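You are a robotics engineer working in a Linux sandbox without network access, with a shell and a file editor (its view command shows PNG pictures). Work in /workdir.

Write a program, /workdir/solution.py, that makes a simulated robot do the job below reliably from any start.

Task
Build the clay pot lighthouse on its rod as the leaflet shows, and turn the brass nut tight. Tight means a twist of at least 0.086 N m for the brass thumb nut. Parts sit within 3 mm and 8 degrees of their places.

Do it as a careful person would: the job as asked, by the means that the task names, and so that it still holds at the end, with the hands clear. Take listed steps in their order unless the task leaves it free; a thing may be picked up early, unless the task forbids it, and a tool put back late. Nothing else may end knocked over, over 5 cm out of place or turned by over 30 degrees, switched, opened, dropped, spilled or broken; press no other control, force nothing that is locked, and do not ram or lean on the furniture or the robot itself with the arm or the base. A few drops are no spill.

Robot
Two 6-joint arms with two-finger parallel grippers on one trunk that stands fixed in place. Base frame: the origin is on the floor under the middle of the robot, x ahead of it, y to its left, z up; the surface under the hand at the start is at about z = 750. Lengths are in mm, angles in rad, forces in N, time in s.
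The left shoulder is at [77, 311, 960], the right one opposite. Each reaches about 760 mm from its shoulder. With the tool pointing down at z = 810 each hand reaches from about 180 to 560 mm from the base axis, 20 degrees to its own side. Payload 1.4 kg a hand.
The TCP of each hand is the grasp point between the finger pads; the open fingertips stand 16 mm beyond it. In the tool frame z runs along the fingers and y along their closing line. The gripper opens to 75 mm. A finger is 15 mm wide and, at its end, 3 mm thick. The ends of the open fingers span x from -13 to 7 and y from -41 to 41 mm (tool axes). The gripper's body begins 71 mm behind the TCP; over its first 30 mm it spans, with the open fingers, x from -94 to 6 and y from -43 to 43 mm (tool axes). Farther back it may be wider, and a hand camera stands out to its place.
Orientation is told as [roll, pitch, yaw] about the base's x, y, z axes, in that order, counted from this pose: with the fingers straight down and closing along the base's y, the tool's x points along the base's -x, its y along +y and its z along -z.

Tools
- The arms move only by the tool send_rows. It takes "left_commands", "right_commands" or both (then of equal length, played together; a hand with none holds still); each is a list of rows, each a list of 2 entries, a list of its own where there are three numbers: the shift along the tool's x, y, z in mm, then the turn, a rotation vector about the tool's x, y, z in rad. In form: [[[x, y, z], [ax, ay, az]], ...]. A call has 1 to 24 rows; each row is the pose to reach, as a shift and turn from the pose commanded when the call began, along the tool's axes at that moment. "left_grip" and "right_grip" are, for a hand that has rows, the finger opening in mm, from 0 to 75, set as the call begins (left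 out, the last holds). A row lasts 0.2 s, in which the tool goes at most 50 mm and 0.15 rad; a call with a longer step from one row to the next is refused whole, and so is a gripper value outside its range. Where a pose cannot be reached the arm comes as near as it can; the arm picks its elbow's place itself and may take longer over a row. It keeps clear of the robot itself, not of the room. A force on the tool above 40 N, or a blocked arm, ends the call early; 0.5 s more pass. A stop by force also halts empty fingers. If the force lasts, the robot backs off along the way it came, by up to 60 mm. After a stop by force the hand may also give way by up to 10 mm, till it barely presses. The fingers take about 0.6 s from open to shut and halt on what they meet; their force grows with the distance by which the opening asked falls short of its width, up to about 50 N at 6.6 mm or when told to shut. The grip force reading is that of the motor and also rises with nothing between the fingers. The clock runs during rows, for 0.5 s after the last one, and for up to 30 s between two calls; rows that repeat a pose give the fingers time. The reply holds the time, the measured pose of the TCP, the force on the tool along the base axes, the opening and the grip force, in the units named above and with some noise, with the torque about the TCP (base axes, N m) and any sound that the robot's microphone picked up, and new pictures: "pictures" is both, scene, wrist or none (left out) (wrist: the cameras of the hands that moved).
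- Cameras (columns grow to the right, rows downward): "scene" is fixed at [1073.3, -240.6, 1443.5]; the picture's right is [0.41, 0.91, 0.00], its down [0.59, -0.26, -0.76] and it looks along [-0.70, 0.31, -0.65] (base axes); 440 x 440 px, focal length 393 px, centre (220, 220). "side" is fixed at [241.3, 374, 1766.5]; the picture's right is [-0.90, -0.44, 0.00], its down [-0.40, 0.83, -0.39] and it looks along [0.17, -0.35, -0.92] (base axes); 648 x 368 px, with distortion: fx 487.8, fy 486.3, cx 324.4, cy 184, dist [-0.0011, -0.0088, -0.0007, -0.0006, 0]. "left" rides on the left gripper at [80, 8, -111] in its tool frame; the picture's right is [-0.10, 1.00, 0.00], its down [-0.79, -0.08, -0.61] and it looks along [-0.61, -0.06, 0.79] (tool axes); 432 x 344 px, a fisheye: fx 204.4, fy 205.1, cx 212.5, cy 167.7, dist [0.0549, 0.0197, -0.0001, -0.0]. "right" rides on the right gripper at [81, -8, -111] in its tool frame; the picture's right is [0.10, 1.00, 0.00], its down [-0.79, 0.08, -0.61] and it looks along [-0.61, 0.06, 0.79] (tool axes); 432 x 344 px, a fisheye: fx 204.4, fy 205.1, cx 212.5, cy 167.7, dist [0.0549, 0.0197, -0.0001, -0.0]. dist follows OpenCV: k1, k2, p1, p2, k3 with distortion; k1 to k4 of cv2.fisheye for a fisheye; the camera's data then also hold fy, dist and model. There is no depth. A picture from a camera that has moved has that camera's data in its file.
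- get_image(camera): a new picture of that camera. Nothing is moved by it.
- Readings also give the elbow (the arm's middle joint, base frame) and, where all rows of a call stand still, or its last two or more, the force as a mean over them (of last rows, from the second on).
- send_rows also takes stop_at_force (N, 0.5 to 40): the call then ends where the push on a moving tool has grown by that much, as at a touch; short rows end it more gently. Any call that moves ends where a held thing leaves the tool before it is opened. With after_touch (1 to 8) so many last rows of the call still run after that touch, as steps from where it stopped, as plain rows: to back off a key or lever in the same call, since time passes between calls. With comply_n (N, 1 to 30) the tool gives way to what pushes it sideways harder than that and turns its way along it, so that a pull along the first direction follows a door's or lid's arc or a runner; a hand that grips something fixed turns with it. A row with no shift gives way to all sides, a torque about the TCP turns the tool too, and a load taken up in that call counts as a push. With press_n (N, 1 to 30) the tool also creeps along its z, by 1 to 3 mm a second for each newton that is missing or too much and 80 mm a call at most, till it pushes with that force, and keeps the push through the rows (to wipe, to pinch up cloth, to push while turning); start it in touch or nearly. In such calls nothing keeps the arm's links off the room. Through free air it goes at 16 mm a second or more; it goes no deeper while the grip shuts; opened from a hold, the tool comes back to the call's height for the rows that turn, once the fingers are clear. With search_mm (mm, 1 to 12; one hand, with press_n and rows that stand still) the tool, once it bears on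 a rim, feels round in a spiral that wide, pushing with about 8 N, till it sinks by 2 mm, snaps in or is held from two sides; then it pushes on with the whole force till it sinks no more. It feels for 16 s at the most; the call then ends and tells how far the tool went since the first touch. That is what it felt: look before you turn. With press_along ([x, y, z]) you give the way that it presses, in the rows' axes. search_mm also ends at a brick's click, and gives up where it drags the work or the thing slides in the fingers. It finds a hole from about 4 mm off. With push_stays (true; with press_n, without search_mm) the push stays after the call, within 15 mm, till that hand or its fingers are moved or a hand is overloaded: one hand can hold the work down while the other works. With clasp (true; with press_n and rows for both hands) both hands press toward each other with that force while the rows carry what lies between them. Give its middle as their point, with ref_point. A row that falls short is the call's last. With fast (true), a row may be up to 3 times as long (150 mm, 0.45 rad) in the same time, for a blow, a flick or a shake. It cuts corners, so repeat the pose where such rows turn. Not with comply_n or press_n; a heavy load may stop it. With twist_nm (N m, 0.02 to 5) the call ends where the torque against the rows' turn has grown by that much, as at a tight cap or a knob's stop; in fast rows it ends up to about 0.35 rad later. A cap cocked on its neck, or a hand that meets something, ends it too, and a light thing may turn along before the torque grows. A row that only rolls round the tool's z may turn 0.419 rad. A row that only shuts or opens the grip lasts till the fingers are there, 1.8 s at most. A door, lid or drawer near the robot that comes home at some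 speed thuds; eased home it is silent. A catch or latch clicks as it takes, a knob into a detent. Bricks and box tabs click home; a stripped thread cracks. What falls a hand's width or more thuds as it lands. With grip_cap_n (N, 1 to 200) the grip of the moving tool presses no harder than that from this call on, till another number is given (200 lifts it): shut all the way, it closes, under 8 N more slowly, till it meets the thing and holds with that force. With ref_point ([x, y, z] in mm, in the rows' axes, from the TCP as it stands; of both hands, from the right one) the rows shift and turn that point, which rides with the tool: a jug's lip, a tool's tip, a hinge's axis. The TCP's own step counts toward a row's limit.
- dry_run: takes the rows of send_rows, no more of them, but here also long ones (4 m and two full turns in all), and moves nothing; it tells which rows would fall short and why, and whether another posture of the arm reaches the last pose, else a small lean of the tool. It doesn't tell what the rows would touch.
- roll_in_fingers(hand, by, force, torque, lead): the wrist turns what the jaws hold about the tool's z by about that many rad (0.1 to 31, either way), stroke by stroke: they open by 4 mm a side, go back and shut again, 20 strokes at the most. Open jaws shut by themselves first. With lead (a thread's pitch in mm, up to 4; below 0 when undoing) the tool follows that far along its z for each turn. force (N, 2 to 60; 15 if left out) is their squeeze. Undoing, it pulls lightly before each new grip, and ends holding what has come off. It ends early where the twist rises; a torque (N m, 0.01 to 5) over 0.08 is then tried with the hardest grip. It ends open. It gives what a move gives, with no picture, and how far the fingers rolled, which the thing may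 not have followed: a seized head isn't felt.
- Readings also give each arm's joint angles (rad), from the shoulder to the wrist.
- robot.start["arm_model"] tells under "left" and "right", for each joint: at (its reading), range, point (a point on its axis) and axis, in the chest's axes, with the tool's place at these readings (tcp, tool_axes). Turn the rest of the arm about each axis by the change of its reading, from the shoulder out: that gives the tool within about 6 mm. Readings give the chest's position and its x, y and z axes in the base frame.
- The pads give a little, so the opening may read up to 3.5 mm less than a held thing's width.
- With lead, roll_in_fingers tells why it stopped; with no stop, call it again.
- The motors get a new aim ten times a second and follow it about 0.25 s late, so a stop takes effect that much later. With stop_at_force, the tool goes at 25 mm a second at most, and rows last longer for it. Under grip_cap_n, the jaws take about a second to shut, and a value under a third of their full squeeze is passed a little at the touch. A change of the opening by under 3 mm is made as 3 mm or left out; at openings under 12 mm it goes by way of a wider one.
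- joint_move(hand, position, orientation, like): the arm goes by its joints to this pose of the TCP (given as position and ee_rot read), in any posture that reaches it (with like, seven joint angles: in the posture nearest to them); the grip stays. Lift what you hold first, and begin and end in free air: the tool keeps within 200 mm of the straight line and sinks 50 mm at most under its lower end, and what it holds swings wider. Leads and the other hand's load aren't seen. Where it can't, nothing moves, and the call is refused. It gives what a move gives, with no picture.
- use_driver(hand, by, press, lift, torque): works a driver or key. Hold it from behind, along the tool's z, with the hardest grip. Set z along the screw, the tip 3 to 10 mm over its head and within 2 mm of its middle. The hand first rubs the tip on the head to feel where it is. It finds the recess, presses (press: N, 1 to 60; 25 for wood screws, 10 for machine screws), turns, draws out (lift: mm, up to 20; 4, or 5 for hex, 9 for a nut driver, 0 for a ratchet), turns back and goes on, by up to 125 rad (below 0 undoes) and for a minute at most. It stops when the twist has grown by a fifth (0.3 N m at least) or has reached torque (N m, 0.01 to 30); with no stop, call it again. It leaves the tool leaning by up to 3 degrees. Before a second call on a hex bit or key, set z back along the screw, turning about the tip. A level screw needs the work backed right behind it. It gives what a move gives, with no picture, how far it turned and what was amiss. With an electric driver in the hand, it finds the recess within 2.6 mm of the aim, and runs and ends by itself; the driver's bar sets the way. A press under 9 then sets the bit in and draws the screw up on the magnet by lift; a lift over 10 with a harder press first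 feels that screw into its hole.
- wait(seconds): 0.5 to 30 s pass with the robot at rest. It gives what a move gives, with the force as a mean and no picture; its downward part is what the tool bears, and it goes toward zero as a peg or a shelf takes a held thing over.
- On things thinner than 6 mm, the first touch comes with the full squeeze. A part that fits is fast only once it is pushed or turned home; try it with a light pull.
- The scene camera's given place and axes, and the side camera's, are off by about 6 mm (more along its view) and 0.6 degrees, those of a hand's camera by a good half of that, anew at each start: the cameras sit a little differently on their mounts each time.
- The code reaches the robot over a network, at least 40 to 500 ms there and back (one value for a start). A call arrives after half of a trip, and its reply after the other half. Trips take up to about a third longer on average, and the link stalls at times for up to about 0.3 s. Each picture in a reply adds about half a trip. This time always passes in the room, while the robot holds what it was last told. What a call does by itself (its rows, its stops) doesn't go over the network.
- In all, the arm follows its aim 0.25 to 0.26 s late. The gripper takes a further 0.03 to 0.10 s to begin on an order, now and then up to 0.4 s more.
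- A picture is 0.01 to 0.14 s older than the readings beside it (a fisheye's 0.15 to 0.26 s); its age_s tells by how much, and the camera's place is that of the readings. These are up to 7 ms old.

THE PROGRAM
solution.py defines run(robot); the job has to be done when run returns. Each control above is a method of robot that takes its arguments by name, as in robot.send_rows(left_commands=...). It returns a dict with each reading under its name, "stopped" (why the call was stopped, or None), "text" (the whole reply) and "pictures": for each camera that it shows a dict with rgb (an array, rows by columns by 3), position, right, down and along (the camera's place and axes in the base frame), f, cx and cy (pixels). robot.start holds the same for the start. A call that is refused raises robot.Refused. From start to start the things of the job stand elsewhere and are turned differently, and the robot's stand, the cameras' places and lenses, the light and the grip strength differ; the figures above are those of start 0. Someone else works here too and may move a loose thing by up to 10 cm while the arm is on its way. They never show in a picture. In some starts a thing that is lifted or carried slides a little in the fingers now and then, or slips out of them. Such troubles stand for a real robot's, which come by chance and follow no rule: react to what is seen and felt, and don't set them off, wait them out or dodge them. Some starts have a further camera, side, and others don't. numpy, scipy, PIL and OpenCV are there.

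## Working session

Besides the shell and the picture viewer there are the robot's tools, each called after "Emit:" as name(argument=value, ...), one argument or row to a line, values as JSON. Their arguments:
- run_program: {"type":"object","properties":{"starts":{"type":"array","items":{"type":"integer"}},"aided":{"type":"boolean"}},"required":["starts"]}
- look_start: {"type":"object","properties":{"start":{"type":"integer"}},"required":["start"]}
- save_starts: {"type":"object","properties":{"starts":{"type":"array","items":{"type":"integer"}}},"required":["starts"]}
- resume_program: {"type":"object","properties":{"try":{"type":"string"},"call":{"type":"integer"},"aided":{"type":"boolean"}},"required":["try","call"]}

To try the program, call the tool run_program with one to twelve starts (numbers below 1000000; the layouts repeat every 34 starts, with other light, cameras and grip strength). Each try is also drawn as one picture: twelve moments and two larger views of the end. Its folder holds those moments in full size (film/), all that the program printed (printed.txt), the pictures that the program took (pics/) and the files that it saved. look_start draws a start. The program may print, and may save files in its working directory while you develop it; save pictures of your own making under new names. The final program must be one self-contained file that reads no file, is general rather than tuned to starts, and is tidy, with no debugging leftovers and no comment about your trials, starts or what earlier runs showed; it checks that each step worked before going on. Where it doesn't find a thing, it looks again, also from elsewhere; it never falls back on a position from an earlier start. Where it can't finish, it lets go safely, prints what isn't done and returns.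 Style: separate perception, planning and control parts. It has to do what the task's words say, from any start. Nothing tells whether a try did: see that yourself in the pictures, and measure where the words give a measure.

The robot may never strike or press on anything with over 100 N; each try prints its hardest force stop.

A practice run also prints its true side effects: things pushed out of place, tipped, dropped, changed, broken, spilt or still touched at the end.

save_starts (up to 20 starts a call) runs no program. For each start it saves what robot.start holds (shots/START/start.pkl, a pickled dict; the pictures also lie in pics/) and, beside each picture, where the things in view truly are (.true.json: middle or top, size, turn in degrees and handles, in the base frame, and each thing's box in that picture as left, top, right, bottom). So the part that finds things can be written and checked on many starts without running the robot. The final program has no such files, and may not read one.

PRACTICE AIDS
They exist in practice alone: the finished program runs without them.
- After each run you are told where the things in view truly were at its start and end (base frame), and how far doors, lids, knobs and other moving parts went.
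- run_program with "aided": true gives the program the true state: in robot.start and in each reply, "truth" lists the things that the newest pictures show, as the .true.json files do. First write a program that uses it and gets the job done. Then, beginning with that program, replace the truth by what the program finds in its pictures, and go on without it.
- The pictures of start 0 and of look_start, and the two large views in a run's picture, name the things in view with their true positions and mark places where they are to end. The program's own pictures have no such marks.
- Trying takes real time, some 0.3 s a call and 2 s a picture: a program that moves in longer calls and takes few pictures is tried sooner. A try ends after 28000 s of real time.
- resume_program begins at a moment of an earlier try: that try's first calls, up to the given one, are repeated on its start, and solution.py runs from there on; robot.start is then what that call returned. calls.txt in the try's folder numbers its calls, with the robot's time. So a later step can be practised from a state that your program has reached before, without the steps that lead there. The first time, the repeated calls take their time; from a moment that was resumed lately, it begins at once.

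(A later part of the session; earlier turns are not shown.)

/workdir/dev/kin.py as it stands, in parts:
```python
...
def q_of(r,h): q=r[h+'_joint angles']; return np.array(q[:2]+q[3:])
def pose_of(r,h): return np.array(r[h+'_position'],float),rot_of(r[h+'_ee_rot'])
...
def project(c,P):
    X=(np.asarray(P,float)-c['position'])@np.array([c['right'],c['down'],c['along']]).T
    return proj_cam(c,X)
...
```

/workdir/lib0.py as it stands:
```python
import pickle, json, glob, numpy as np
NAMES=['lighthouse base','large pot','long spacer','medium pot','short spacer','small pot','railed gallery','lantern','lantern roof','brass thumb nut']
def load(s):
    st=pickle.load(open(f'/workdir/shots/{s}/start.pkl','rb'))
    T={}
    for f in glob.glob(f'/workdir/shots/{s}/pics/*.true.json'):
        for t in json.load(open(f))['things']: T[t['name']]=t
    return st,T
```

```bash
cd /workdir; cat $(ls -d runs/* | tail -1)/printed.txt | head -36
```

```text
grip right t 12.8 cmd [ 451.7 -162.6  787.1] err [ 1.5 -0.   1.7] rerr [ 0.1 -0.3 -0.1] F [0.8, -0.1, -0.1] M [-0.02, 0.03, 0.03] w 18.0 15.7
lifted right t 15.8 cmd [ 435.5 -109.2 1025.9] err [ 0.8 -3.1 -0.4] rerr [ 0.1  0.1 -0.3] F [-1.5, -0.6, -1.3] M [-0.02, -0.06, 0.01] w 18.0 15.3
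[ 492.6  -25.4 1018.5] ([495.0, -25.0, 1002.0], 106.0, 0, [982.0, 1022.0])
off [  2.4   0.4 -16.5]
o [-0.  0.  0.] before [-0.4 -0.5  4.1] after [ 0.7 -0.  -6.8] ([492.0, -25.0, 986.0], 106.0, 0, [965.0, 1006.0]) ([493.0, -25.0, 866.0], -172.0, 0, [759.0, 972.0]) [1.1, -0.5, 0.6]
o [-0.5  0.8  0. ] before [ 0.2 -0.5  2.7] after [  0.9  -0.6 -12.3] ([492.0, -25.0, 980.0], 105.0, 1, [960.0, 1001.0]) ([493.0, -25.0, 866.0], -172.0, 0, [759.0, 972.0]) [0.8, 1.3, 0.5]
o [ 0.5 -0.8 -0. ] before [-0.  -0.2  4.6] after [  0.3   1.  -11.1] ([493.0, -25.0, 982.0], 105.0, 1, [961.0, 1002.0]) ([493.0, -25.0, 866.0], -172.0, 0, [759.0, 972.0]) [1.4, 0.2, 1.0]
o [-1.1  1.7  0. ] before [0.  0.1 4.7] after [ 3.7  1.  -1.5] ([495.0, -22.0, 992.0], 105.0, 0, [971.0, 1012.0]) ([494.0, -24.0, 866.0], -172.0, 1, [759.0, 974.0]) [1.1, -0.8, 2.2]
o [ 1.1 -1.7 -0. ] before [0.3 0.1 4.9] after [  0.3   1.9 -12. ] ([493.0, -25.0, 981.0], 106.0, 2, [960.0, 1002.0]) ([493.0, -25.0, 866.0], -172.0, 0, [759.0, 972.0]) [0.3, 0.0, 1.1]
o [-1.6  2.5  0. ] before [ 0.1 -0.1  4.5] after [ 2.3  1.9 -0.1] ([493.0, -21.0, 993.0], 106.0, 0, [972.0, 1013.0]) ([493.0, -25.0, 866.0], -172.0, 0, [759.0, 972.0]) [0.8, -0.5, 3.1]
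o [ 1.6 -2.5 -0. ] before [-0.   0.3  4.5] after [ 0.5  1.2 -8.4] ([493.0, -26.0, 984.0], 106.0, 1, [964.0, 1005.0]) ([493.0, -25.0, 866.0], -172.0, 0, [759.0, 972.0]) [0.7, 0.8, 1.5]
o [1.7 1.1 0. ] before [ 0.2 -0.3  2.8] after [  0.2   0.  -13. ] ([493.0, -24.0, 979.0], 106.0, 2, [959.0, 1000.0]) ([493.0, -25.0, 866.0], -172.0, 0, [759.0, 972.0]) [0.0, -0.3, -0.7]
o [-1.7 -1.1 -0. ] before [ 0.1 -0.5  3.6] after [ 2.9 -0.1 -8.3] ([492.0, -25.0, 984.0], 106.0, 1, [964.0, 1005.0]) ([493.0, -25.0, 866.0], -172.0, 0, [759.0, 973.0]) [2.2, 1.0, 1.4]
o [3.4 2.1 0. ] before [0.5 0.2 4.2] after [ 1.6  1.7 -1.2] ([496.0, -22.0, 992.0], 107.0, 5, [970.0, 1013.0]) ([493.0, -25.0, 866.0], -172.0, 0, [759.0, 973.0]) [0.9, 0.3, 3.6]
o [-3.4 -2.1 -0. ] before [ 0.4 -0.2  4.5] after [3.2 0.9 1.2] ([490.0, -26.0, 994.0], 107.0, 5, [973.0, 1016.0]) ([495.0, -24.0, 867.0], -172.0, 1, [759.0, 975.0]) [0.8, 0.7, 2.9]
grip right t 145.2 cmd [ 370.7 -302.6  770.5] err [-0.8  0.6 -0.1] rerr [ 0.1  0.1 -0.1] F [-0.5, 0.0, -0.2] M [0.01, 0.03, -0.01] w 22.2 11.8
lifted right t 149.0 cmd [ 435.5 -109.2 1025.9] err [-1.9 -3.  -4. ] rerr [-0.   0.3 -0.3] F [-1.4, -0.4, -1.1] M [-0.01, -0.05, 0.0] w 21.9 11.2
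[ 492.9  -24.7 1007.2] ([496.0, -23.0, 995.0], 2.0, 1, [986.0, 1005.0])
off [  3.1   1.7 -12.2]
down [-0.4 -0.   2.3] ([492.0, -25.0, 984.0], 2.0, 1, [974.0, 993.0]) ([493.0, -25.0, 866.0], -172.0, 0, [759.0, 972.0]) [-0.3, 0.4, -0.6] ["right joints allow a turn about the tool's z of: [1.92, -2.094]"]
down [ 0.2  0.3 -2.3] ([492.0, -25.0, 979.0], 2.0, 0, [970.0, 988.0]) ([493.0, -25.0, 866.0], -172.0, 0, [759.0, 973.0]) [-0.1, 0.1, 0.4] ["right joints allow a turn about the tool's z of: [1.92, -2.094]"]
down [ 1.8  0.8 -2.4] ([494.0, -24.0, 979.0], 2.0, 0, [970.0, 988.0]) ([494.0, -24.0, 866.0], -172.0, 0, [759.0, 973.0]) [0.5, 0.8, 2.2] ["right joints allow a turn about the tool's z of: [1.92, -2.094]"]
down [ 2.9  0.6 -2.8] ([495.0, -23.0, 979.0], 2.0, 1, [970.0, 988.0]) ([494.0, -24.0, 866.0], -172.0, 1, [759.0, 974.0]) [-0.5, -0.9, 3.8] ["right joints allow a turn about the tool's z of: [1.92, -2.094]"]
turn [1.9 1.9 4.6] ([495.0, -25.0, 979.0], -38.0, 0, [970.0, 988.0]) ([495.0, -25.0, 866.0], -177.0, 0, [759.0, 972.0]) [1.6, 1.8, 2.0] [-0.04, 0.02, 0.04] ["right joints allow a turn about the tool's z of: [1.222, -2.793]"]
open ([495.0, -25.0, 979.0], -38.0, 0, [970.0, 988.0]) ["right joints allow a turn about the tool's z of: [1.222, -2.793]"]
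turn [0.2 1.6 2.6] ([493.0, -26.0, 978.0], -117.0, 0, [969.0, 987.0]) ([493.0, -26.0, 866.0], 178.0, 0, [759.0, 972.0]) [0.4, -0.5, -0.4] [0.0, -0.04, 0.05] ["right joints allow a turn about the tool's z of: [1.222, -2.793]"]
open ([493.0, -26.0, 978.0], -117.0, 0, [969.0, 987.0]) ["right joints allow a turn about the tool's z of: [1.222, -2.793]"]
turn [1.3 2.1 4.4] ([493.0, -25.0, 978.0], 163.0, 0, [969.0, 987.0]) ([493.0, -25.0, 866.0], 177.0, 0, [759.0, 972.0]) [-0.3, -1.8, -0.5] [-0.01, -0.01, 0.03] ["right joints allow a turn about the tool's z of: [1.222, -2.793]"]
open ([493.0, -25.0, 978.0], 163.0, 0, [969.0, 987.0]) ["right joints allow a turn about the tool's z of: [1.222, -2.793]"]
turn [0.2 1.8 2.7] ([493.0, -26.0, 978.0], 84.0, 0, [969.0, 987.0]) ([493.0, -25.0, 866.0], 173.0, 0, [759.0, 973.0]) [-0.5, -0.7, 0.9] [-0.07, 0.01, 0.02] ["right joints allow a turn about the tool's z of: [1.222, -2.793]"]
open ([493.0, -25.0, 978.0], 84.0, 0, [969.0, 987.0]) ["right joints allow a turn about the tool's z of: [1.222, -2.793]"]
turn [0.6 2.1 2.6] ([493.0, -26.0, 978.0], 4.0, 0, [969.0, 987.0]) ([493.0, -26.0, 866.0], 165.0, 0, [759.0, 972.0]) [-1.2, -2.2, 0.4] [0.01, -0.01, 0.05] ["right joints allow a turn about the tool's z of: [1.222, -2.793]"]
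open ([493.0, -26.0, 978.0], 4.0, 0, [969.0, 987.0]) ["right joints allow a turn about the tool's z of: [1.222, -2.793]"]
turn [1.  0.6 3.2] ([491.0, -27.0, 978.0], -74.0, 0, [969.0, 987.0]) ([491.0, -27.0, 866.0], 159.0, 0, [759.0, 972.0]) [-1.7, -2.4, -0.2] [0.01, 0.0, 0.03] ["right joints allow a turn about the tool's z of: [1.222, -2.793]"]
open ([491.0, -27.0, 978.0], -74.0, 0, [969.0, 987.0]) ["right joints allow a turn about the tool's z of: [1.222, -2.793]"]
turn [4.3 6.6 6.2] ([490.0, -29.0, 978.0], -75.0, 1, [969.0, 987.0]) ([490.0, -28.0, 866.0], 159.0, 1, [759.0, 974.0]) [-0.1, -0.6, 0.0] [0.04, -0.03, 0.0] ["right joints allow a turn about the tool's z of: [1.222, -2.793]"]
```

```bash
cd /workdir/dev; cat > t5.py <<'E'
import sys; sys.path.insert(0,'/workdir')
from lib0 import *; from kin import *
np.set_printoptions(precision=2,suppress=True,linewidth=200)
S=[load(s) for s in range(40)]
for s,(st,T) in enumerate(S[:34]):
    if 'pot lighthouse leaflet' in T and 'green project board' in T:
        b,l=T['green project board'],T['pot lighthouse leaflet']; A=Rz(np.radians(b['yaw']+90))
        print(s,(np.array(l['centre'])-b['centre'])@A,l['yaw']-b['yaw'],end=' | ')
print()
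for h in SG:
    st=S[0][0]; p,R=pose_of(st,h); c=st['pictures'][h]
    M=[]
    for st,T in S:
        p,R=pose_of(st,h); c=st['pictures'][h]; M.append(np.r_[R.T@(c['position']-p),R.T@c['right'],R.T@c['down'],R.T@c['along'],c['f'],c['cx'],c['cy'],c['rgb'].shape[:2],c['dist'][:2]])
    print(h,np.round(np.mean(M,0),4).tolist(),np.std(M,0))
print([(s,st['pictures']['side']['rgb'].shape[:2],st['pictures']['side'].get('model'),st['pictures']['side']['position'].astype(int).tolist()) for s,(st,T) in enumerate(S[:12])])
ims=[]
for s,cn in ((0,'side'),(5,'scene'),(4,'scene')):
    st=S[s][0]; c=st['pictures'][cn]; im=cv2.resize(c['rgb'][...,::-1],None,fx=1.5,fy=1.5); im=(255*(im/255)**.6).astype(np.uint8)
    for z in (890,840):
        P=np.array([[-110,-400,z],[130,-400,z],[130,400,z],[-110,400,z]]); cv2.polylines(im,[np.int32(project(c,P)*1.5)],True,(255,0,255) if z>860 else (0,255,255))
    cv2.polylines(im,[np.int32(project(c,np.array([[0,0,890],[0,0,1300]]))*1.5)],False,(0,255,0))
    for h in SG:
        T,R,Sh,E,P,W,_=fk(h,q_of(st,h),True); cv2.polylines(im,[np.int32(project(c,np.array([Sh,E,P,W,T-44*R[:,0]-71*R[:,2],T]))*1.5)],False,(0,255,0))
    ims.append(im)
W=max(ims[0].shape[1],1320); pad=lambda im:np.pad(im,((0,0),(0,W-im.shape[1]),(0,0)))
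cv2.imwrite('../v.png',np.vstack([pad(ims[0]),pad(np.hstack(ims[1:]))]))
E
python3 t5.py
```

```text
1 [295. -86. 129.] -2.0 | 2 [300. -40. 129.] 0.0 | 6 [287.09 -53.74 129.  ] 1.0 | 8 [294.2  -85.32 129.  ] -2.0 | 11 [298.24 -46.21 129.  ] 0.0 | 12 [295.12 -53.16 129.  ] -1.0 | 13 [300. -40. 129.] 0.0 | 14 [300. -40. 129.] 0.0 | 19 [294. -32. 129.] 0.0 | 20 [300. -40. 129.] 0.0 | 21 [289. -49. 129.] 0.0 | 24 [300. -40. 129.] 0.0 | 26 [297. -59. 129.] 0.0 | 30 [304.06 -56.32 129.  ] -1.0 | 
left [80.3801, 7.8905, -109.341, -0.0975, 0.9952, -0.0003, -0.787, -0.0773, -0.6121, -0.6092, -0.0594, 0.7908, 204.4, 212.5, 167.7, 344.0, 432.0, 0.0549, 0.0197] [0.46 0.25 0.53 0.   0.   0.   0.   0.   0.   0.   0.   0.   0.   0.   0.   0.   0.   0.   0.  ]
right [80.4322, -7.8685, -110.1729, 0.0973, 0.9953, 0.0, -0.7872, 0.077, -0.6119, -0.609, 0.0595, 0.7909, 204.4, 212.5, 167.7, 344.0, 432.0, 0.0549, 0.0197] [0.55 0.49 0.19 0.   0.   0.   0.   0.   0.   0.   0.   0.   0.   0.   0.   0.   0.   0.   0.  ]
[(0, (368, 648), 'radial', [241, 374, 1766]), (1, (368, 648), 'radial', [12, -1202, 1237]), (2, (368, 648), 'radial', [-14, -185, 2074]), (3, (368, 648), 'radial', [242, 228, 1767]), (4, (368, 648), 'radial', [531, 215, 1820]), (5, (368, 648), 'radial', [194, 320, 1778]), (6, (368, 648), 'radial', [491, -295, 1796]), (7, (368, 648), 'radial', [81, 72, 2139]), (8, (368, 648), 'radial', [19, 62, 2078]), (9, (368, 648), 'radial', [203, 247, 1801]), (10, (368, 648), 'radial', [-131, 842, 2233]), (11, (368, 648), 'radial', [11, 27, 1784])]
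```

View /workdir/v.png

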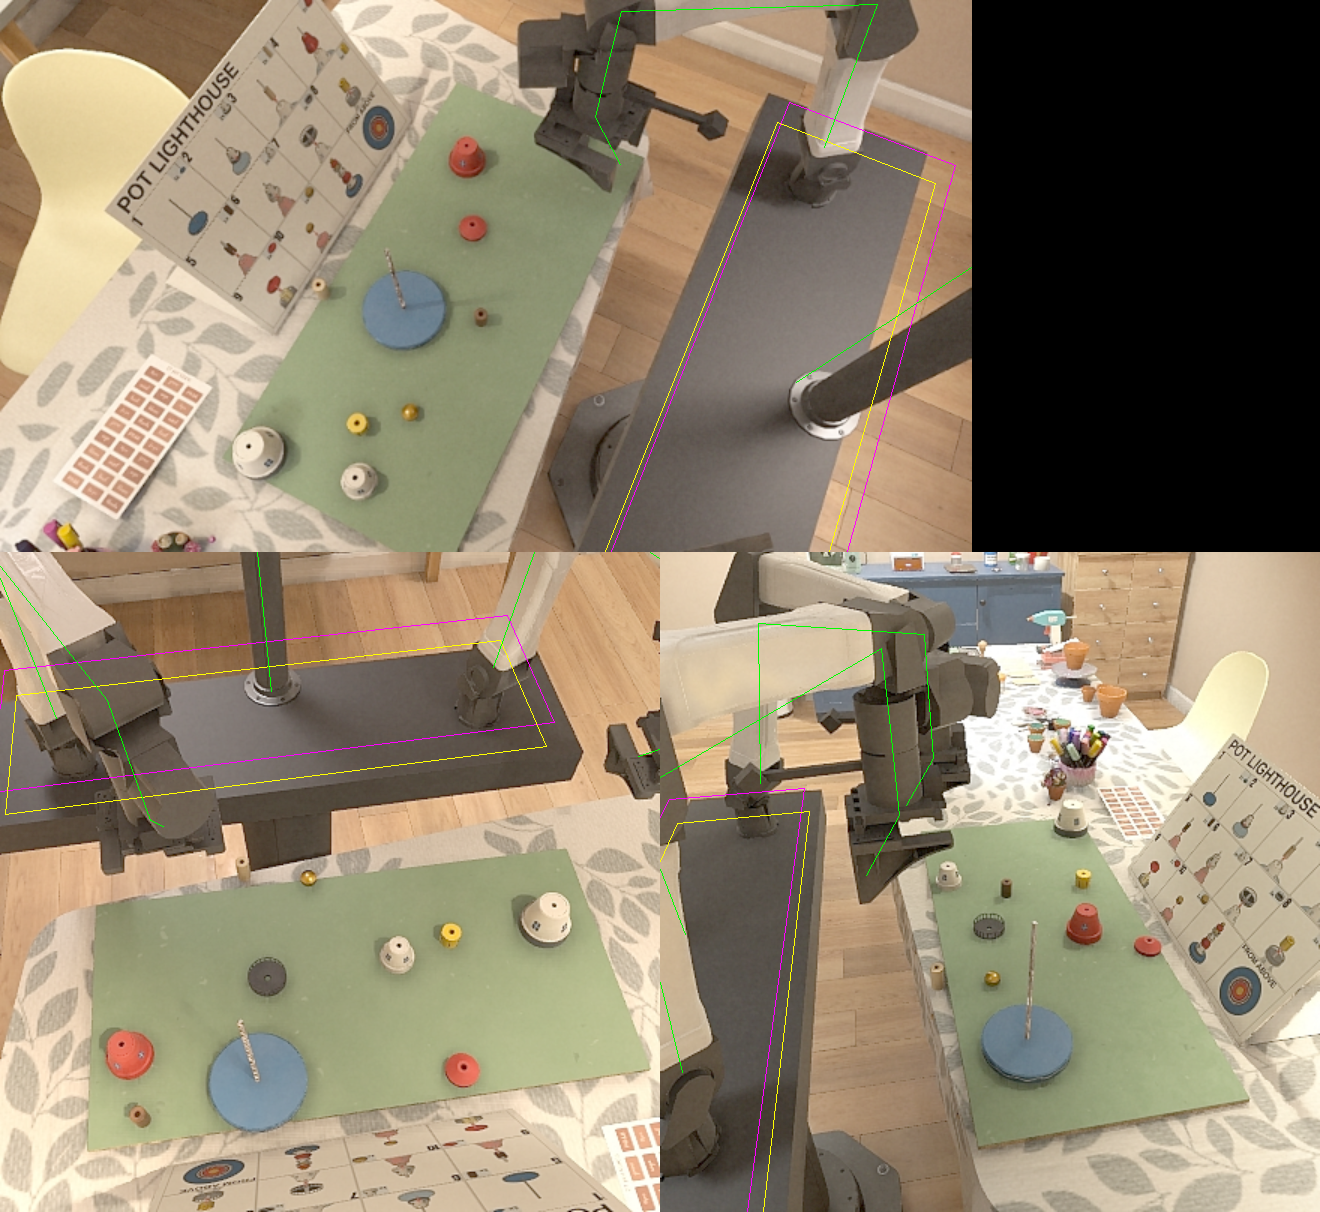

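```bash
cd /workdir; ls; ls dev runs; wc -l dev/*.py; cat dev/kin.py
```

```text
dev
lib0.py
m_scene0.png
m_scene1.png
m_scene2.png
pics
runs
shots
solution.py
start0
t1.py
t2.py
v.png
v2.png
dev:
__pycache__
ba.py
ba10.pkl
cal1.py
em.py
fake.py
kin.py
mask_left.npy
mask_right.npy
phys.py
t3.py
t4.py
t5.py
v1.py
vis.py

runs:
003_start29
004_start29
005_start10
006_start10
007_start10
008_start10
009_start10
010_start10
   63 dev/ba.py
   50 dev/cal1.py
   27 dev/em.py
   16 dev/fake.py
   80 dev/kin.py
   22 dev/phys.py
   13 dev/t3.py
    5 dev/t4.py
   27 dev/t5.py
   10 dev/v1.py
   73 dev/vis.py
  386 total
import numpy as np, pickle, cv2
from scipy.spatial.transform import Rotation as Ro
R0=np.diag([-1.,1,-1])
def Rx(a): c,s=np.cos(a),np.sin(a); return np.array([[1,0,0],[0,c,-s],[0,s,c]])
def Ry(a): c,s=np.cos(a),np.sin(a); return np.array([[c,0,s],[0,1,0],[-s,0,c]])
def Rz(a): c,s=np.cos(a),np.sin(a); return np.array([[c,-s,0],[s,c,0],[0,0,1]])
def rot_of(e): return Rz(e[2])@Ry(e[1])@Rx(e[0])@R0
def euler_of(R): return Ro.from_matrix(R@R0).as_euler('xyz')
def rv(R): return Ro.from_matrix(R).as_rotvec()
def ex(v): return Ro.from_rotvec(v).as_matrix()
def att(yaw,tilt): return Rz(yaw)@Ry(-tilt)@R0
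RREF=np.array([[0,0,1.],[0,1,0],[-1,0,0]])
LO=np.array([-2.58309,-1.53589,0.03491,-1.53589,0.03491,-2.05949]);HI=np.array([3.01942,2.05949,3.05433,1.53589,3.10669,2.05949])
SG={'left':1,'right':-1}
def fk(h,q,full=False):
    s=SG[h]; A=Rz(-s*q[0]); b=np.array([60,300*s,960.])
    S=b+A@[20,0,0]; R=A@Ry(q[1]); E=S+R@[0,0,264.]
    R=R@Ry(q[2]-np.pi/2); P=E+R@[245.,0,60]
    R=R@Ry(q[3]); W=P+R@[74.,0,0]; R4=R
    R=R@Rz(s*(q[4]-np.pi/2))@Rx(-s*q[5]); T=W+R@[166.3,0,-44]
    return (T,R@RREF,S,E,P,W,R4) if full else (T,R@RREF)
def ik(h,p,R):
    s=SG[h]; W=np.asarray(p)-R@[44,0,166.3]; d=W-[60,300*s,960.]
    az=np.arctan2(d[1],d[0]); M=Rz(-az)@R@RREF.T
    yaw=np.arcsin(np.clip(M[1,0],-1,1)); pit=np.arctan2(-M[2,0],M[0,0]); roll=np.arctan2(-M[1,2],M[1,1])
    r=np.hypot(d[0],d[1])-20-74*np.cos(pit); z=d[2]+74*np.sin(pit)
    L1,L2=264.,np.hypot(245,60); D=np.hypot(r,z)
    c=(D*D-L1*L1-L2*L2)/(2*L1*L2)
    if abs(c)>1: return None
    g=np.arccos(c); q2=np.arctan2(r,z)-np.arctan2(L2*np.sin(g),L1+L2*np.cos(g)); q3=g+np.arctan2(60,245)
    return np.array([-s*az,q2,q3,pit-q2-q3+np.pi/2,np.pi/2+s*yaw,-s*roll])
def ok(q,m=0.05): return q is not None and np.all(q>LO+m) and np.all(q<HI-m) and q[2]>0.24+3*m
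def q_of(r,h): q=r[h+'_joint angles']; return np.array(q[:2]+q[3:])
def pose_of(r,h): return np.array(r[h+'_position'],float),rot_of(r[h+'_ee_rot'])
class Bot:
    def __init__(s,robot):
        s.r=robot; s.last=robot.start; s.cmd={h:pose_of(robot.start,h) for h in SG}; s.log=[('start',{},robot.start,dict(s.cmd))]
    def call(s,name,**k):
        r=getattr(s.r,name)(**k)
        if 'left_position' in r: s.last=r
        s.log.append((name,k,r,dict(s.cmd))); return r
    def pose(s,h): return pose_of(s.last,h)
    def rows(s,h,poses,**k):
        for i in range(0,len(poses),24):
            p0,R0_=s.cmd[h]; ch=poses[i:i+24]
            rows=[[(R0_.T@(p-p0)).tolist(),rv(R0_.T@R).tolist()] for p,R in ch]
            s.cmd[h]=ch[-1]
            r=s.call('send_rows',**{h+'_commands':rows},**k)
            if r['stopped'] or 'out of reach' in r['text']:
                print('!!',h,r['stopped'],[l for l in r['text'].split('\n') if 'reach' in l]); s.cmd[h]=s.pose(h); break
        return r
    def line(s,h,p,R=None,step=30,turn=0.12,hold=0,**k):
        p0,Ra=s.cmd[h]; R=Ra if R is None else R; w=rv(Ra.T@R); p=np.asarray(p,float)
        n=int(max(1,np.ceil(np.linalg.norm(p-p0)/step),np.ceil(np.linalg.norm(w)/turn)))
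        return s.rows(h,[(p0+(p-p0)*i/n,Ra@ex(w*i/n)) for i in range(1,n+1)]+[(p,R)]*hold,**k)
    def joint(s,h,p,R,hold=0,**k):
        qa=ik(h,*s.cmd[h]); qb=ik(h,p,R); assert qb is not None,(h,p)
        if qa is None: qa=q_of(s.last,h)
        for n in range(1,200):
            P=[fk(h,qa+(qb-qa)*i/n) for i in range(n+1)]
            if all(np.linalg.norm(a[0]-b[0])<40 and np.linalg.norm(rv(a[1].T@b[1]))<0.13 for a,b in zip(P,P[1:])): break
        return s.rows(h,P[1:]+[P[-1]]*hold,**k)
    def grip(s,h,w,n=1,**k): return s.rows(h,[s.cmd[h]]*n,**{h+'_grip':w},**k)
    def img(s,c): return s.call('get_image',camera=c)['pictures'][c]
    def save(s,f='log.pkl'): pickle.dump(s.log,open(f,'wb'))
    def rep(s,h,tag=''):
        p,R=s.pose(h); pc,Rc=s.cmd[h]
        print(tag,h,'t',s.last['time'],'cmd',np.round(pc,1),'err',np.round(p-pc,1),'rerr',np.round(np.degrees(rv(R@Rc.T)),1),'F',s.last[h+'_force'],'M',s.last[h+'_moment'],'w',s.last[h+'_gripper_width'],s.last[h+'_finger_force'])
def project(c,P):
    X=(np.asarray(P,float)-c['position'])@np.array([c['right'],c['down'],c['along']]).T
    return proj_cam(c,X)
def proj_cam(c,X):
    r=np.hypot(X[...,0],X[...,1])+1e-12; k=c.get('dist'); fy=c.get('fy',c['f'])
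    if c.get('model')=='fisheye':
        t=np.arctan2(r,X[...,2]); s=t*(1+t*t*(k[0]+t*t*(k[1]+t*t*(k[2]+t*t*k[3]))))/r; x,y=X[...,0]*s,X[...,1]*s
    else:
        x,y=X[...,0]/X[...,2],X[...,1]/X[...,2]
        if k is not None:
            r2=x*x+y*y; g=1+r2*(k[0]+r2*(k[1]+r2*k[4])); x,y=x*g+2*k[2]*x*y+k[3]*(r2+2*x*x),y*g+k[2]*(r2+2*y*y)+2*k[3]*x*y
    return np.stack([c['f']*x+c['cx'],fy*y+c['cy']],-1)
```

```bash
cd /workdir; cat dev/vis.py; cat dev/cal1.py; cat dev/em.py; cat dev/phys.py
```

```text
from kin import *
from scipy.optimize import least_squares
def pot(s): return [(35.5*s,0),(35.5*s,13*s),(31.5*s,13.01*s),(21.5*s,60*s)]
PROF={'large pot':pot(1),'medium pot':pot(5/6),'small pot':pot(2/3),'long spacer':[(9.5,0),(9.5,41)],'short spacer':[(9.5,0),(9.5,31.5)],
 'railed gallery':[(26,0),(26,16)],'lantern':[(13,0),(13,26)],'lantern roof':[(21,0),(21,6),(6,18)],'brass thumb nut':[(11.5,0),(11.5,12),(8,16),(1,18)],
 'lighthouse base':[(60,0),(60,14)],'rod':[(2.5,14),(2.5,213)]}
class Cam:
    def __init__(s,c):
        s.c=c; s.p=np.array(c['position'],float); M=np.array([c['right'],c['down'],c['along']]).T; U,_,V=np.linalg.svd(M); s.R=U@V
        s.im=cv2.GaussianBlur(c['rgb'].astype(np.float32),(0,0),0.6)
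    def proj(s,P,pose=None):
        p,R=pose or (s.p,s.R); return proj_cam(s.c,(P-p)@R)
    def sample(s,uv,im=None):
        sh=uv.shape[:-1]; u=uv.reshape(sh[0],-1,2).astype(np.float32)
        im=s.im if im is None else im
        return cv2.remap(im,u,None,cv2.INTER_CUBIC,borderMode=cv2.BORDER_REPLICATE).reshape(sh+(-1,))
def contour(prof,C,step=2.0,hole=0):
    """points, tangents, ids in the solid's own frame; C is the eye in that frame"""
    prof=np.array(prof,float); P=[];T=[];I=[]
    rings=list(prof)+([(hole,prof[-1,1])] if hole else [])
    for k,(r,z) in enumerate(rings):
        a=np.linspace(0,2*np.pi,int(max(8,2*np.pi*r/step)),endpoint=False)
        P.append(np.c_[r*np.cos(a),r*np.sin(a),np.full(len(a),z)]);T.append(np.c_[-np.sin(a),np.cos(a),0*a]);I.append(np.full(len(a),k))
    a0=np.arctan2(C[1],C[0]);d=np.hypot(C[0],C[1])
    for k,((r0,z0),(r1,z1)) in enumerate(zip(prof,prof[1:])):
        if z1-z0<0.5: continue
        c=(r0+(r1-r0)/(z1-z0)*(C[2]-z0))/d
        if abs(c)>=1: continue
        n=int(max(1,np.hypot(r1-r0,z1-z0)/step)); t=(np.arange(n)+.5)/n
        for sg in(-1,1):
            a=a0+sg*np.arccos(c); r=r0+(r1-r0)*t; v=np.array([(r1-r0)*np.cos(a),(r1-r0)*np.sin(a),z1-z0])
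            P.append(np.c_[r*np.cos(a),r*np.sin(a),z0+(z1-z0)*t]);T.append(np.tile(v/np.linalg.norm(v),(n,1)));I.append(np.full(n,100+k))
    P,T,I=map(np.concatenate,(P,T,I))
    v=~hidden(prof,P,C); return P[v],T[v],I[v]
def hidden(prof,P,C):
    prof=np.asarray(prof); d=C-P; d/=np.linalg.norm(d,axis=1)[:,None]
    L=np.hypot(2*prof[:,0].max(),prof[-1,1]-prof[0,1]); X=P[:,None]+d[:,None]*(L*np.linspace(.05,1,24)**2)[:,None]
    return (np.hypot(X[...,0],X[...,1])<np.interp(X[...,2],prof[:,1],prof[:,0],left=-1,right=-1)-0.02).any(1)
def normals(cam,P,T,pose=None):
    uv=cam.proj(P,pose); t=cam.proj(P+0.2*T,pose)-uv; t/=np.linalg.norm(t,axis=1)[:,None]+1e-9
    return uv,np.c_[-t[:,1],t[:,0]]
def edges(cam,uv,n,W,sig=None):
    s=np.arange(-W-1,W+1.01,0.5); t=np.c_[n[:,1],-n[:,0]]
    X=uv[:,None]+n[:,None]*s[:,None]
    v=(cam.sample(X)*2+cam.sample(X+t[:,None])+cam.sample(X-t[:,None]))/4
    g=np.linalg.norm(v[:,2:]-v[:,:-2],axis=2); s=s[1:-1]
    pk=(g[:,1:-1]>=g[:,:-2])&(g[:,1:-1]>g[:,2:])
    sc=np.where(pk,np.minimum(g[:,1:-1],25)*np.exp(-.5*(s[1:-1]/(sig or W*.7))**2),0); k=sc.argmax(1)+1; i=np.arange(len(uv))
    a,b,c=g[i,k-1],g[i,k],g[i,k+1]; off=s[k]+0.25*(a-c)/np.minimum(a-2*b+c,-1e-6)
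    w=np.where(sc.max(1)>0,np.clip((b-2.5)/8,0,1),0)
    return uv+n*np.clip(off,-W,W)[:,None],w
def inview(cam,uv):
    h,w=cam.im.shape[:2]; v=(uv[:,0]>4)&(uv[:,0]<w-5)&(uv[:,1]>4)&(uv[:,1]<h-5)
    if cam.c.get('model')=='fisheye':
        v&=np.hypot(uv[:,0]-w/2,uv[:,1]-h/2)<235
        m=MASK[cam.name]; v&=~m[np.clip(uv[:,1].astype(int),0,h-1),np.clip(uv[:,0].astype(int),0,w-1)]
    return v
MASK={}
def make_masks():
    import sys; sys.path.insert(0,'/workdir'); from lib0 import load
    S=[load(s)[0] for s in range(40)]
    for h in SG:
        A=np.array([s['pictures'][h]['rgb'].max(2) for s in S]); np.save(f'/workdir/dev/mask_{h}.npy',cv2.dilate((np.percentile(A,40,axis=0)<62).astype(np.uint8),np.ones((13,13)))>0)
import os
if not os.path.exists('/workdir/dev/mask_left.npy'): make_masks()
for h in SG: MASK[h]=np.load(f'/workdir/dev/mask_{h}.npy')
def coarse(cam,uv,n,W,st=1):
    gx=cv2.Sobel(cam.im,-1,1,0)/8;gy=cv2.Sobel(cam.im,-1,0,1)/8
    J=np.dstack([(gx*gx).sum(2),(gx*gy).sum(2),(gy*gy).sum(2)]); J=cv2.GaussianBlur(J,(0,0),st*.9)
    d=np.stack(np.meshgrid(*[np.arange(-W,W+1,st)]*2),-1).reshape(-1,2)
    j=cv2.remap(J,(uv[:,None]+d[None]).astype(np.float32),None,cv2.INTER_NEAREST)
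    a,b=n[:,:1],n[:,1:]; gn=j[...,0]*a*a+2*j[...,1]*a*b+j[...,2]*b*b; tot=j[...,0]+j[...,2]
    sc=(np.maximum(2*gn-tot,0)/(tot+15)).mean(0); k=sc.argmax(); return d[k],sc[k]
from vis import *
import sys
def world(T,C,prof=PROF,board=None):
    Ps=[];Ts=[];Ns=[]
    sol=[(n,np.array([*T['lighthouse base' if n=='rod' else n]['centre'][:2],759.])) for n in prof if n in T or n=='rod']
    for n,o in sol:
        if n=='rod': continue
        P,t,I=contour(prof[n],C-o,np.linalg.norm(C-o)/120); Ps.append(P+o);Ts.append(t);Ns+=[n]*len(P)
    x,y,a=board; R=Rz(a)
    for (u0,v0),(u1,v1) in [((-350,-170),(350,-170)),((350,-170),(350,170)),((350,170),(-350,170)),((-350,170),(-350,-170))]:
        t=np.linspace(.02,.98,int(np.hypot(u1-u0,v1-v0)/8)); P=np.c_[u0+(u1-u0)*t,v0+(v1-v0)*t,0*t]@R.T+[x,y,759]
        Ps.append(P);Ts.append(np.tile(R@np.array([u1-u0,v1-v0,0])/np.hypot(u1-u0,v1-v0),(len(t),1)));Ns+=['board']*len(P)
    P,t,N=np.concatenate(Ps),np.concatenate(Ts),np.array(Ns)
    v=np.ones(len(P),bool)
    for n,o in sol: v&=~hidden(prof[n],P-o,C-o)|(N==n)
    return P[v],t[v],N[v]
def locate(cam,T,board,pose=None):
    p,R=pose or (cam.p,cam.R)
    P,t,N=world(T,p,board=board)
    uv,n=normals(cam,P,t,(p,R)); v=inview(cam,uv)
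    if pose is None:
        best=None
        for rz in np.radians([-6,-4,-2,0,2,4,6]):
            R1=R@Rz(rz); uv,n=normals(cam,P[v],t[v],(p,R1)); d,sc=coarse(cam,uv,n,20,2)
            if best is None or sc>best[0]: best=(sc,R1@ex(np.array([d[1],-d[0],0])/215.))
        R=best[1]
    for W in (7,5,4,3,2,2):
        P,t,N=world(T,p,board=board); uv,n=normals(cam,P,t,(p,R)); v=inview(cam,uv); P,uv,n,N=P[v],uv[v],n[v],N[v]
        tg,w=edges(cam,uv,n,W)
        f=lambda x:np.r_[w*((cam.proj(P,(p+x[:3],R@ex(x[3:])))-tg)*n).sum(1),(p+x[:3]-cam.p)/30]
        r=least_squares(f,np.zeros(6),loss='cauchy',f_scale=W/5,x_scale=[1,1,1,.003,.003,.003]); p,R=p+r.x[:3],R@ex(r.x[3:])
    cov=np.linalg.inv(r.jac.T@r.jac)*0.3**2
    inl=(np.abs(r.fun[:-3])<0.6)&(w>0.5)
    return (p,R),inl.mean(),inl.sum(),cov,cam.proj(P,(p,R))
if __name__=='__main__':
    L=pickle.load(open(sys.argv[1]+'/log.pkl','rb')); T={t['name']:t for t in L[0][2]['truth']}
    b=T['green project board']; board=(*b['centre'][:2],np.radians(b['yaw']))
    out=[];ims=[];last=None;hist=[]
    for n,k,r,c in L:
        if n!='get_image':
            last=r; hist.append(r); continue
        h=k['camera']; cam=Cam(r['pictures'][h]); cam.name=h
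        pose,fr,ni,cov,uv=locate(cam,T,board)
        out.append(dict(h=h,pose=pose,read=(cam.p,cam.R),q=q_of(last,h),qprev=q_of(hist[-2],h),tool=pose_of(last,h),fr=fr,ni=ni,cov=cov))
        print(len(out)-1,h,'%.2f'%fr,ni,np.round(pose[0]-cam.p,1),np.round(np.degrees(rv(pose[1]@cam.R.T)),2),'sd',np.round(np.sqrt(np.diag(cov))[:3],1),np.round(q_of(last,h),2))
        im=cv2.resize(cam.c['rgb'][...,::-1],None,fx=2,fy=2,interpolation=cv2.INTER_CUBIC)
        for u in uv: im[int(round(u[1]*2+.5)),int(round(u[0]*2+.5))]=(255,0,255)
        ims.append(im)
    pickle.dump(out,open(sys.argv[1]+'/cal.pkl','wb'))
    cv2.imwrite('../v.png',np.vstack([np.hstack([ims[0],ims[5]]),np.hstack([ims[-1],ims[-5]])]))
from kin import *
from scipy.optimize import least_squares
O=pickle.load(open('ba10.pkl','rb'))
np.set_printoptions(precision=2,suppress=True,linewidth=200)
def torques(h,q):
    T,R,S,E,P,W,R4=fk(h,q,True); ax=Rz(-SG[h]*q[0])[:,1]; G=W+60*R[:,2]
    M=[((S+E)/2,1.2),(E,.3),((E+P)/2,.6),(P,.4),(W,.4),(G,.7)]
    tq=lambda o,a,ms:sum(np.cross(c-o,[0,0,-9.8e-3*m])@a for c,m in ms)
    return np.array([0,tq(S,ax,M),tq(E,ax,M[2:]),tq(P,ax,M[4:]),tq(W,SG[h]*R4[:,2],M[5:]),0])
for h in SG:
    o=[a for a in O if a['h']==h and a['inl']>.4]
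    for a in o:
        a['q']=ik(h,*a['tool']); a['tq']=torques(h,a['q']); p,R=a['tool']; a['m']=(R.T@(a['read'][0]-p),R.T@a['read'][1])
    m=(np.mean([a['m'][0] for a in o],0),o[0]['m'][1])
    for name,use in [('off',[0,1]),('off+grav',[0,1,2]),('off+scale',[0,1,3]),('off+grav+base',[0,1,2,4]),('off+grav+scale',[0,1,2,3]),('all',[0,1,2,3,4,5])]:
        def res(x,raw=False):
            X=np.zeros((6,6)); X[use]=x.reshape(-1,6); out=[]
            for a in o:
                q=a['q']; p,R=fk(h,q+X[0]/57.3+X[2]/57.3*a['tq']+X[3]/57.3*(q-[0,.3,1.6,1,1.57,0])+X[5]/57.3*(q-[0,.3,1.6,1,1.57,0])**2)
                b=np.array([60,300*SG[h],960]); B=ex(X[4,3:]/57.3); p=B@(p-b)+b+X[4,:3]; R=B@R
                pc=p+R@(a['m'][0]+X[1,:3]); Rc=R@a['m'][1]@ex(X[1,3:]/57.3)
                e=np.r_[pc-a['pose'][0],rv(a['pose'][1].T@Rc)*300]
                if raw: out.append(np.r_[e[:3],e[3:]*57.3/300,(pc+Rc[:,2]*200)-(a['pose'][0]+a['pose'][1][:,2]*200)])
                else: out.append(np.linalg.cholesky(np.linalg.inv(np.linalg.inv(a['info'])*1.0+np.eye(6)*.3**2)).T@e)
            return np.array(out) if raw else np.r_[np.ravel(out),x/3,X[1,3:]/.4,X[1,:3]/3]
        r=least_squares(res,np.zeros(6*len(use)),loss='soft_l1'); e=res(r.x,True)
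        print(h,name,len(o),'cost',round(r.cost),'rms',np.sqrt((e**2).mean(0))); print(r.x.reshape(-1,6))
from kin import *
D=np.radians
X={'left':np.array([[-0.18,0.22,-0.32,3.23,-1.21,1.79],[0,.05,.14,.68,1.57,0],[12.37,2.05,-5.24,.04,-1.51,.18]]),
   'right':np.array([[.48,-.5,-.34,-2.45,2.73,-3.49],[0,.06,.07,.59,1.74,0],[-10.74,4.23,-1.92,.08,-.55,.48]])}
def torques(h,q):
    T,R,S,E,P,W,R4=fk(h,q,True); ax=Rz(-SG[h]*q[0])[:,1]; G=W+60*R[:,2]
    M=[((S+E)/2,1.2),(E,.3),((E+P)/2,.6),(P,.4),(W,.4),(G,.7)]
    tq=lambda o,a,ms:sum(np.cross(c-o,[0,0,-9.8e-3*m])@a for c,m in ms)
    return np.array([0,tq(S,ax,M),tq(E,ax,M[2:]),tq(P,ax,M[4:]),tq(W,SG[h]*R4[:,2],M[5:]),0])
def true(h,p,R):
    q=ik(h,p,R); x=X[h]; p,R=fk(h,q+D(x[0]+x[1]*torques(h,q))); b=np.array([60,300*SG[h],960]); B=ex(D(x[2,3:]))
    return B@(p-b)+b+x[2,:3],B@R
def read(h,p,R):
    x=X[h]; b=np.array([60,300*SG[h],960]); B=ex(D(x[2,3:])); qt=ik(h,B.T@(np.asarray(p)-b-x[2,:3])+b,B.T@R); assert qt is not None,p
    q=qt-D(x[0]); q=q-D(x[1]*torques(h,q)); assert ok(q,0.02),(p,q)
    return fk(h,q)
class TB(Bot):
    def tp(s,h): return true(h,*s.pose(h))
    def J(s,h,p,R,**k): return s.joint(h,*read(h,p,R),**k)
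    def L(s,h,p,R,**k): return s.line(h,*read(h,p,R),**k)
    def T(s,n):
        t=[t for t in s.last['truth'] if t['name']==n]; return (t[0]['centre'],t[0]['yaw'],t[0]['tilt'],t[0]['foot_top_z']) if t else None
```

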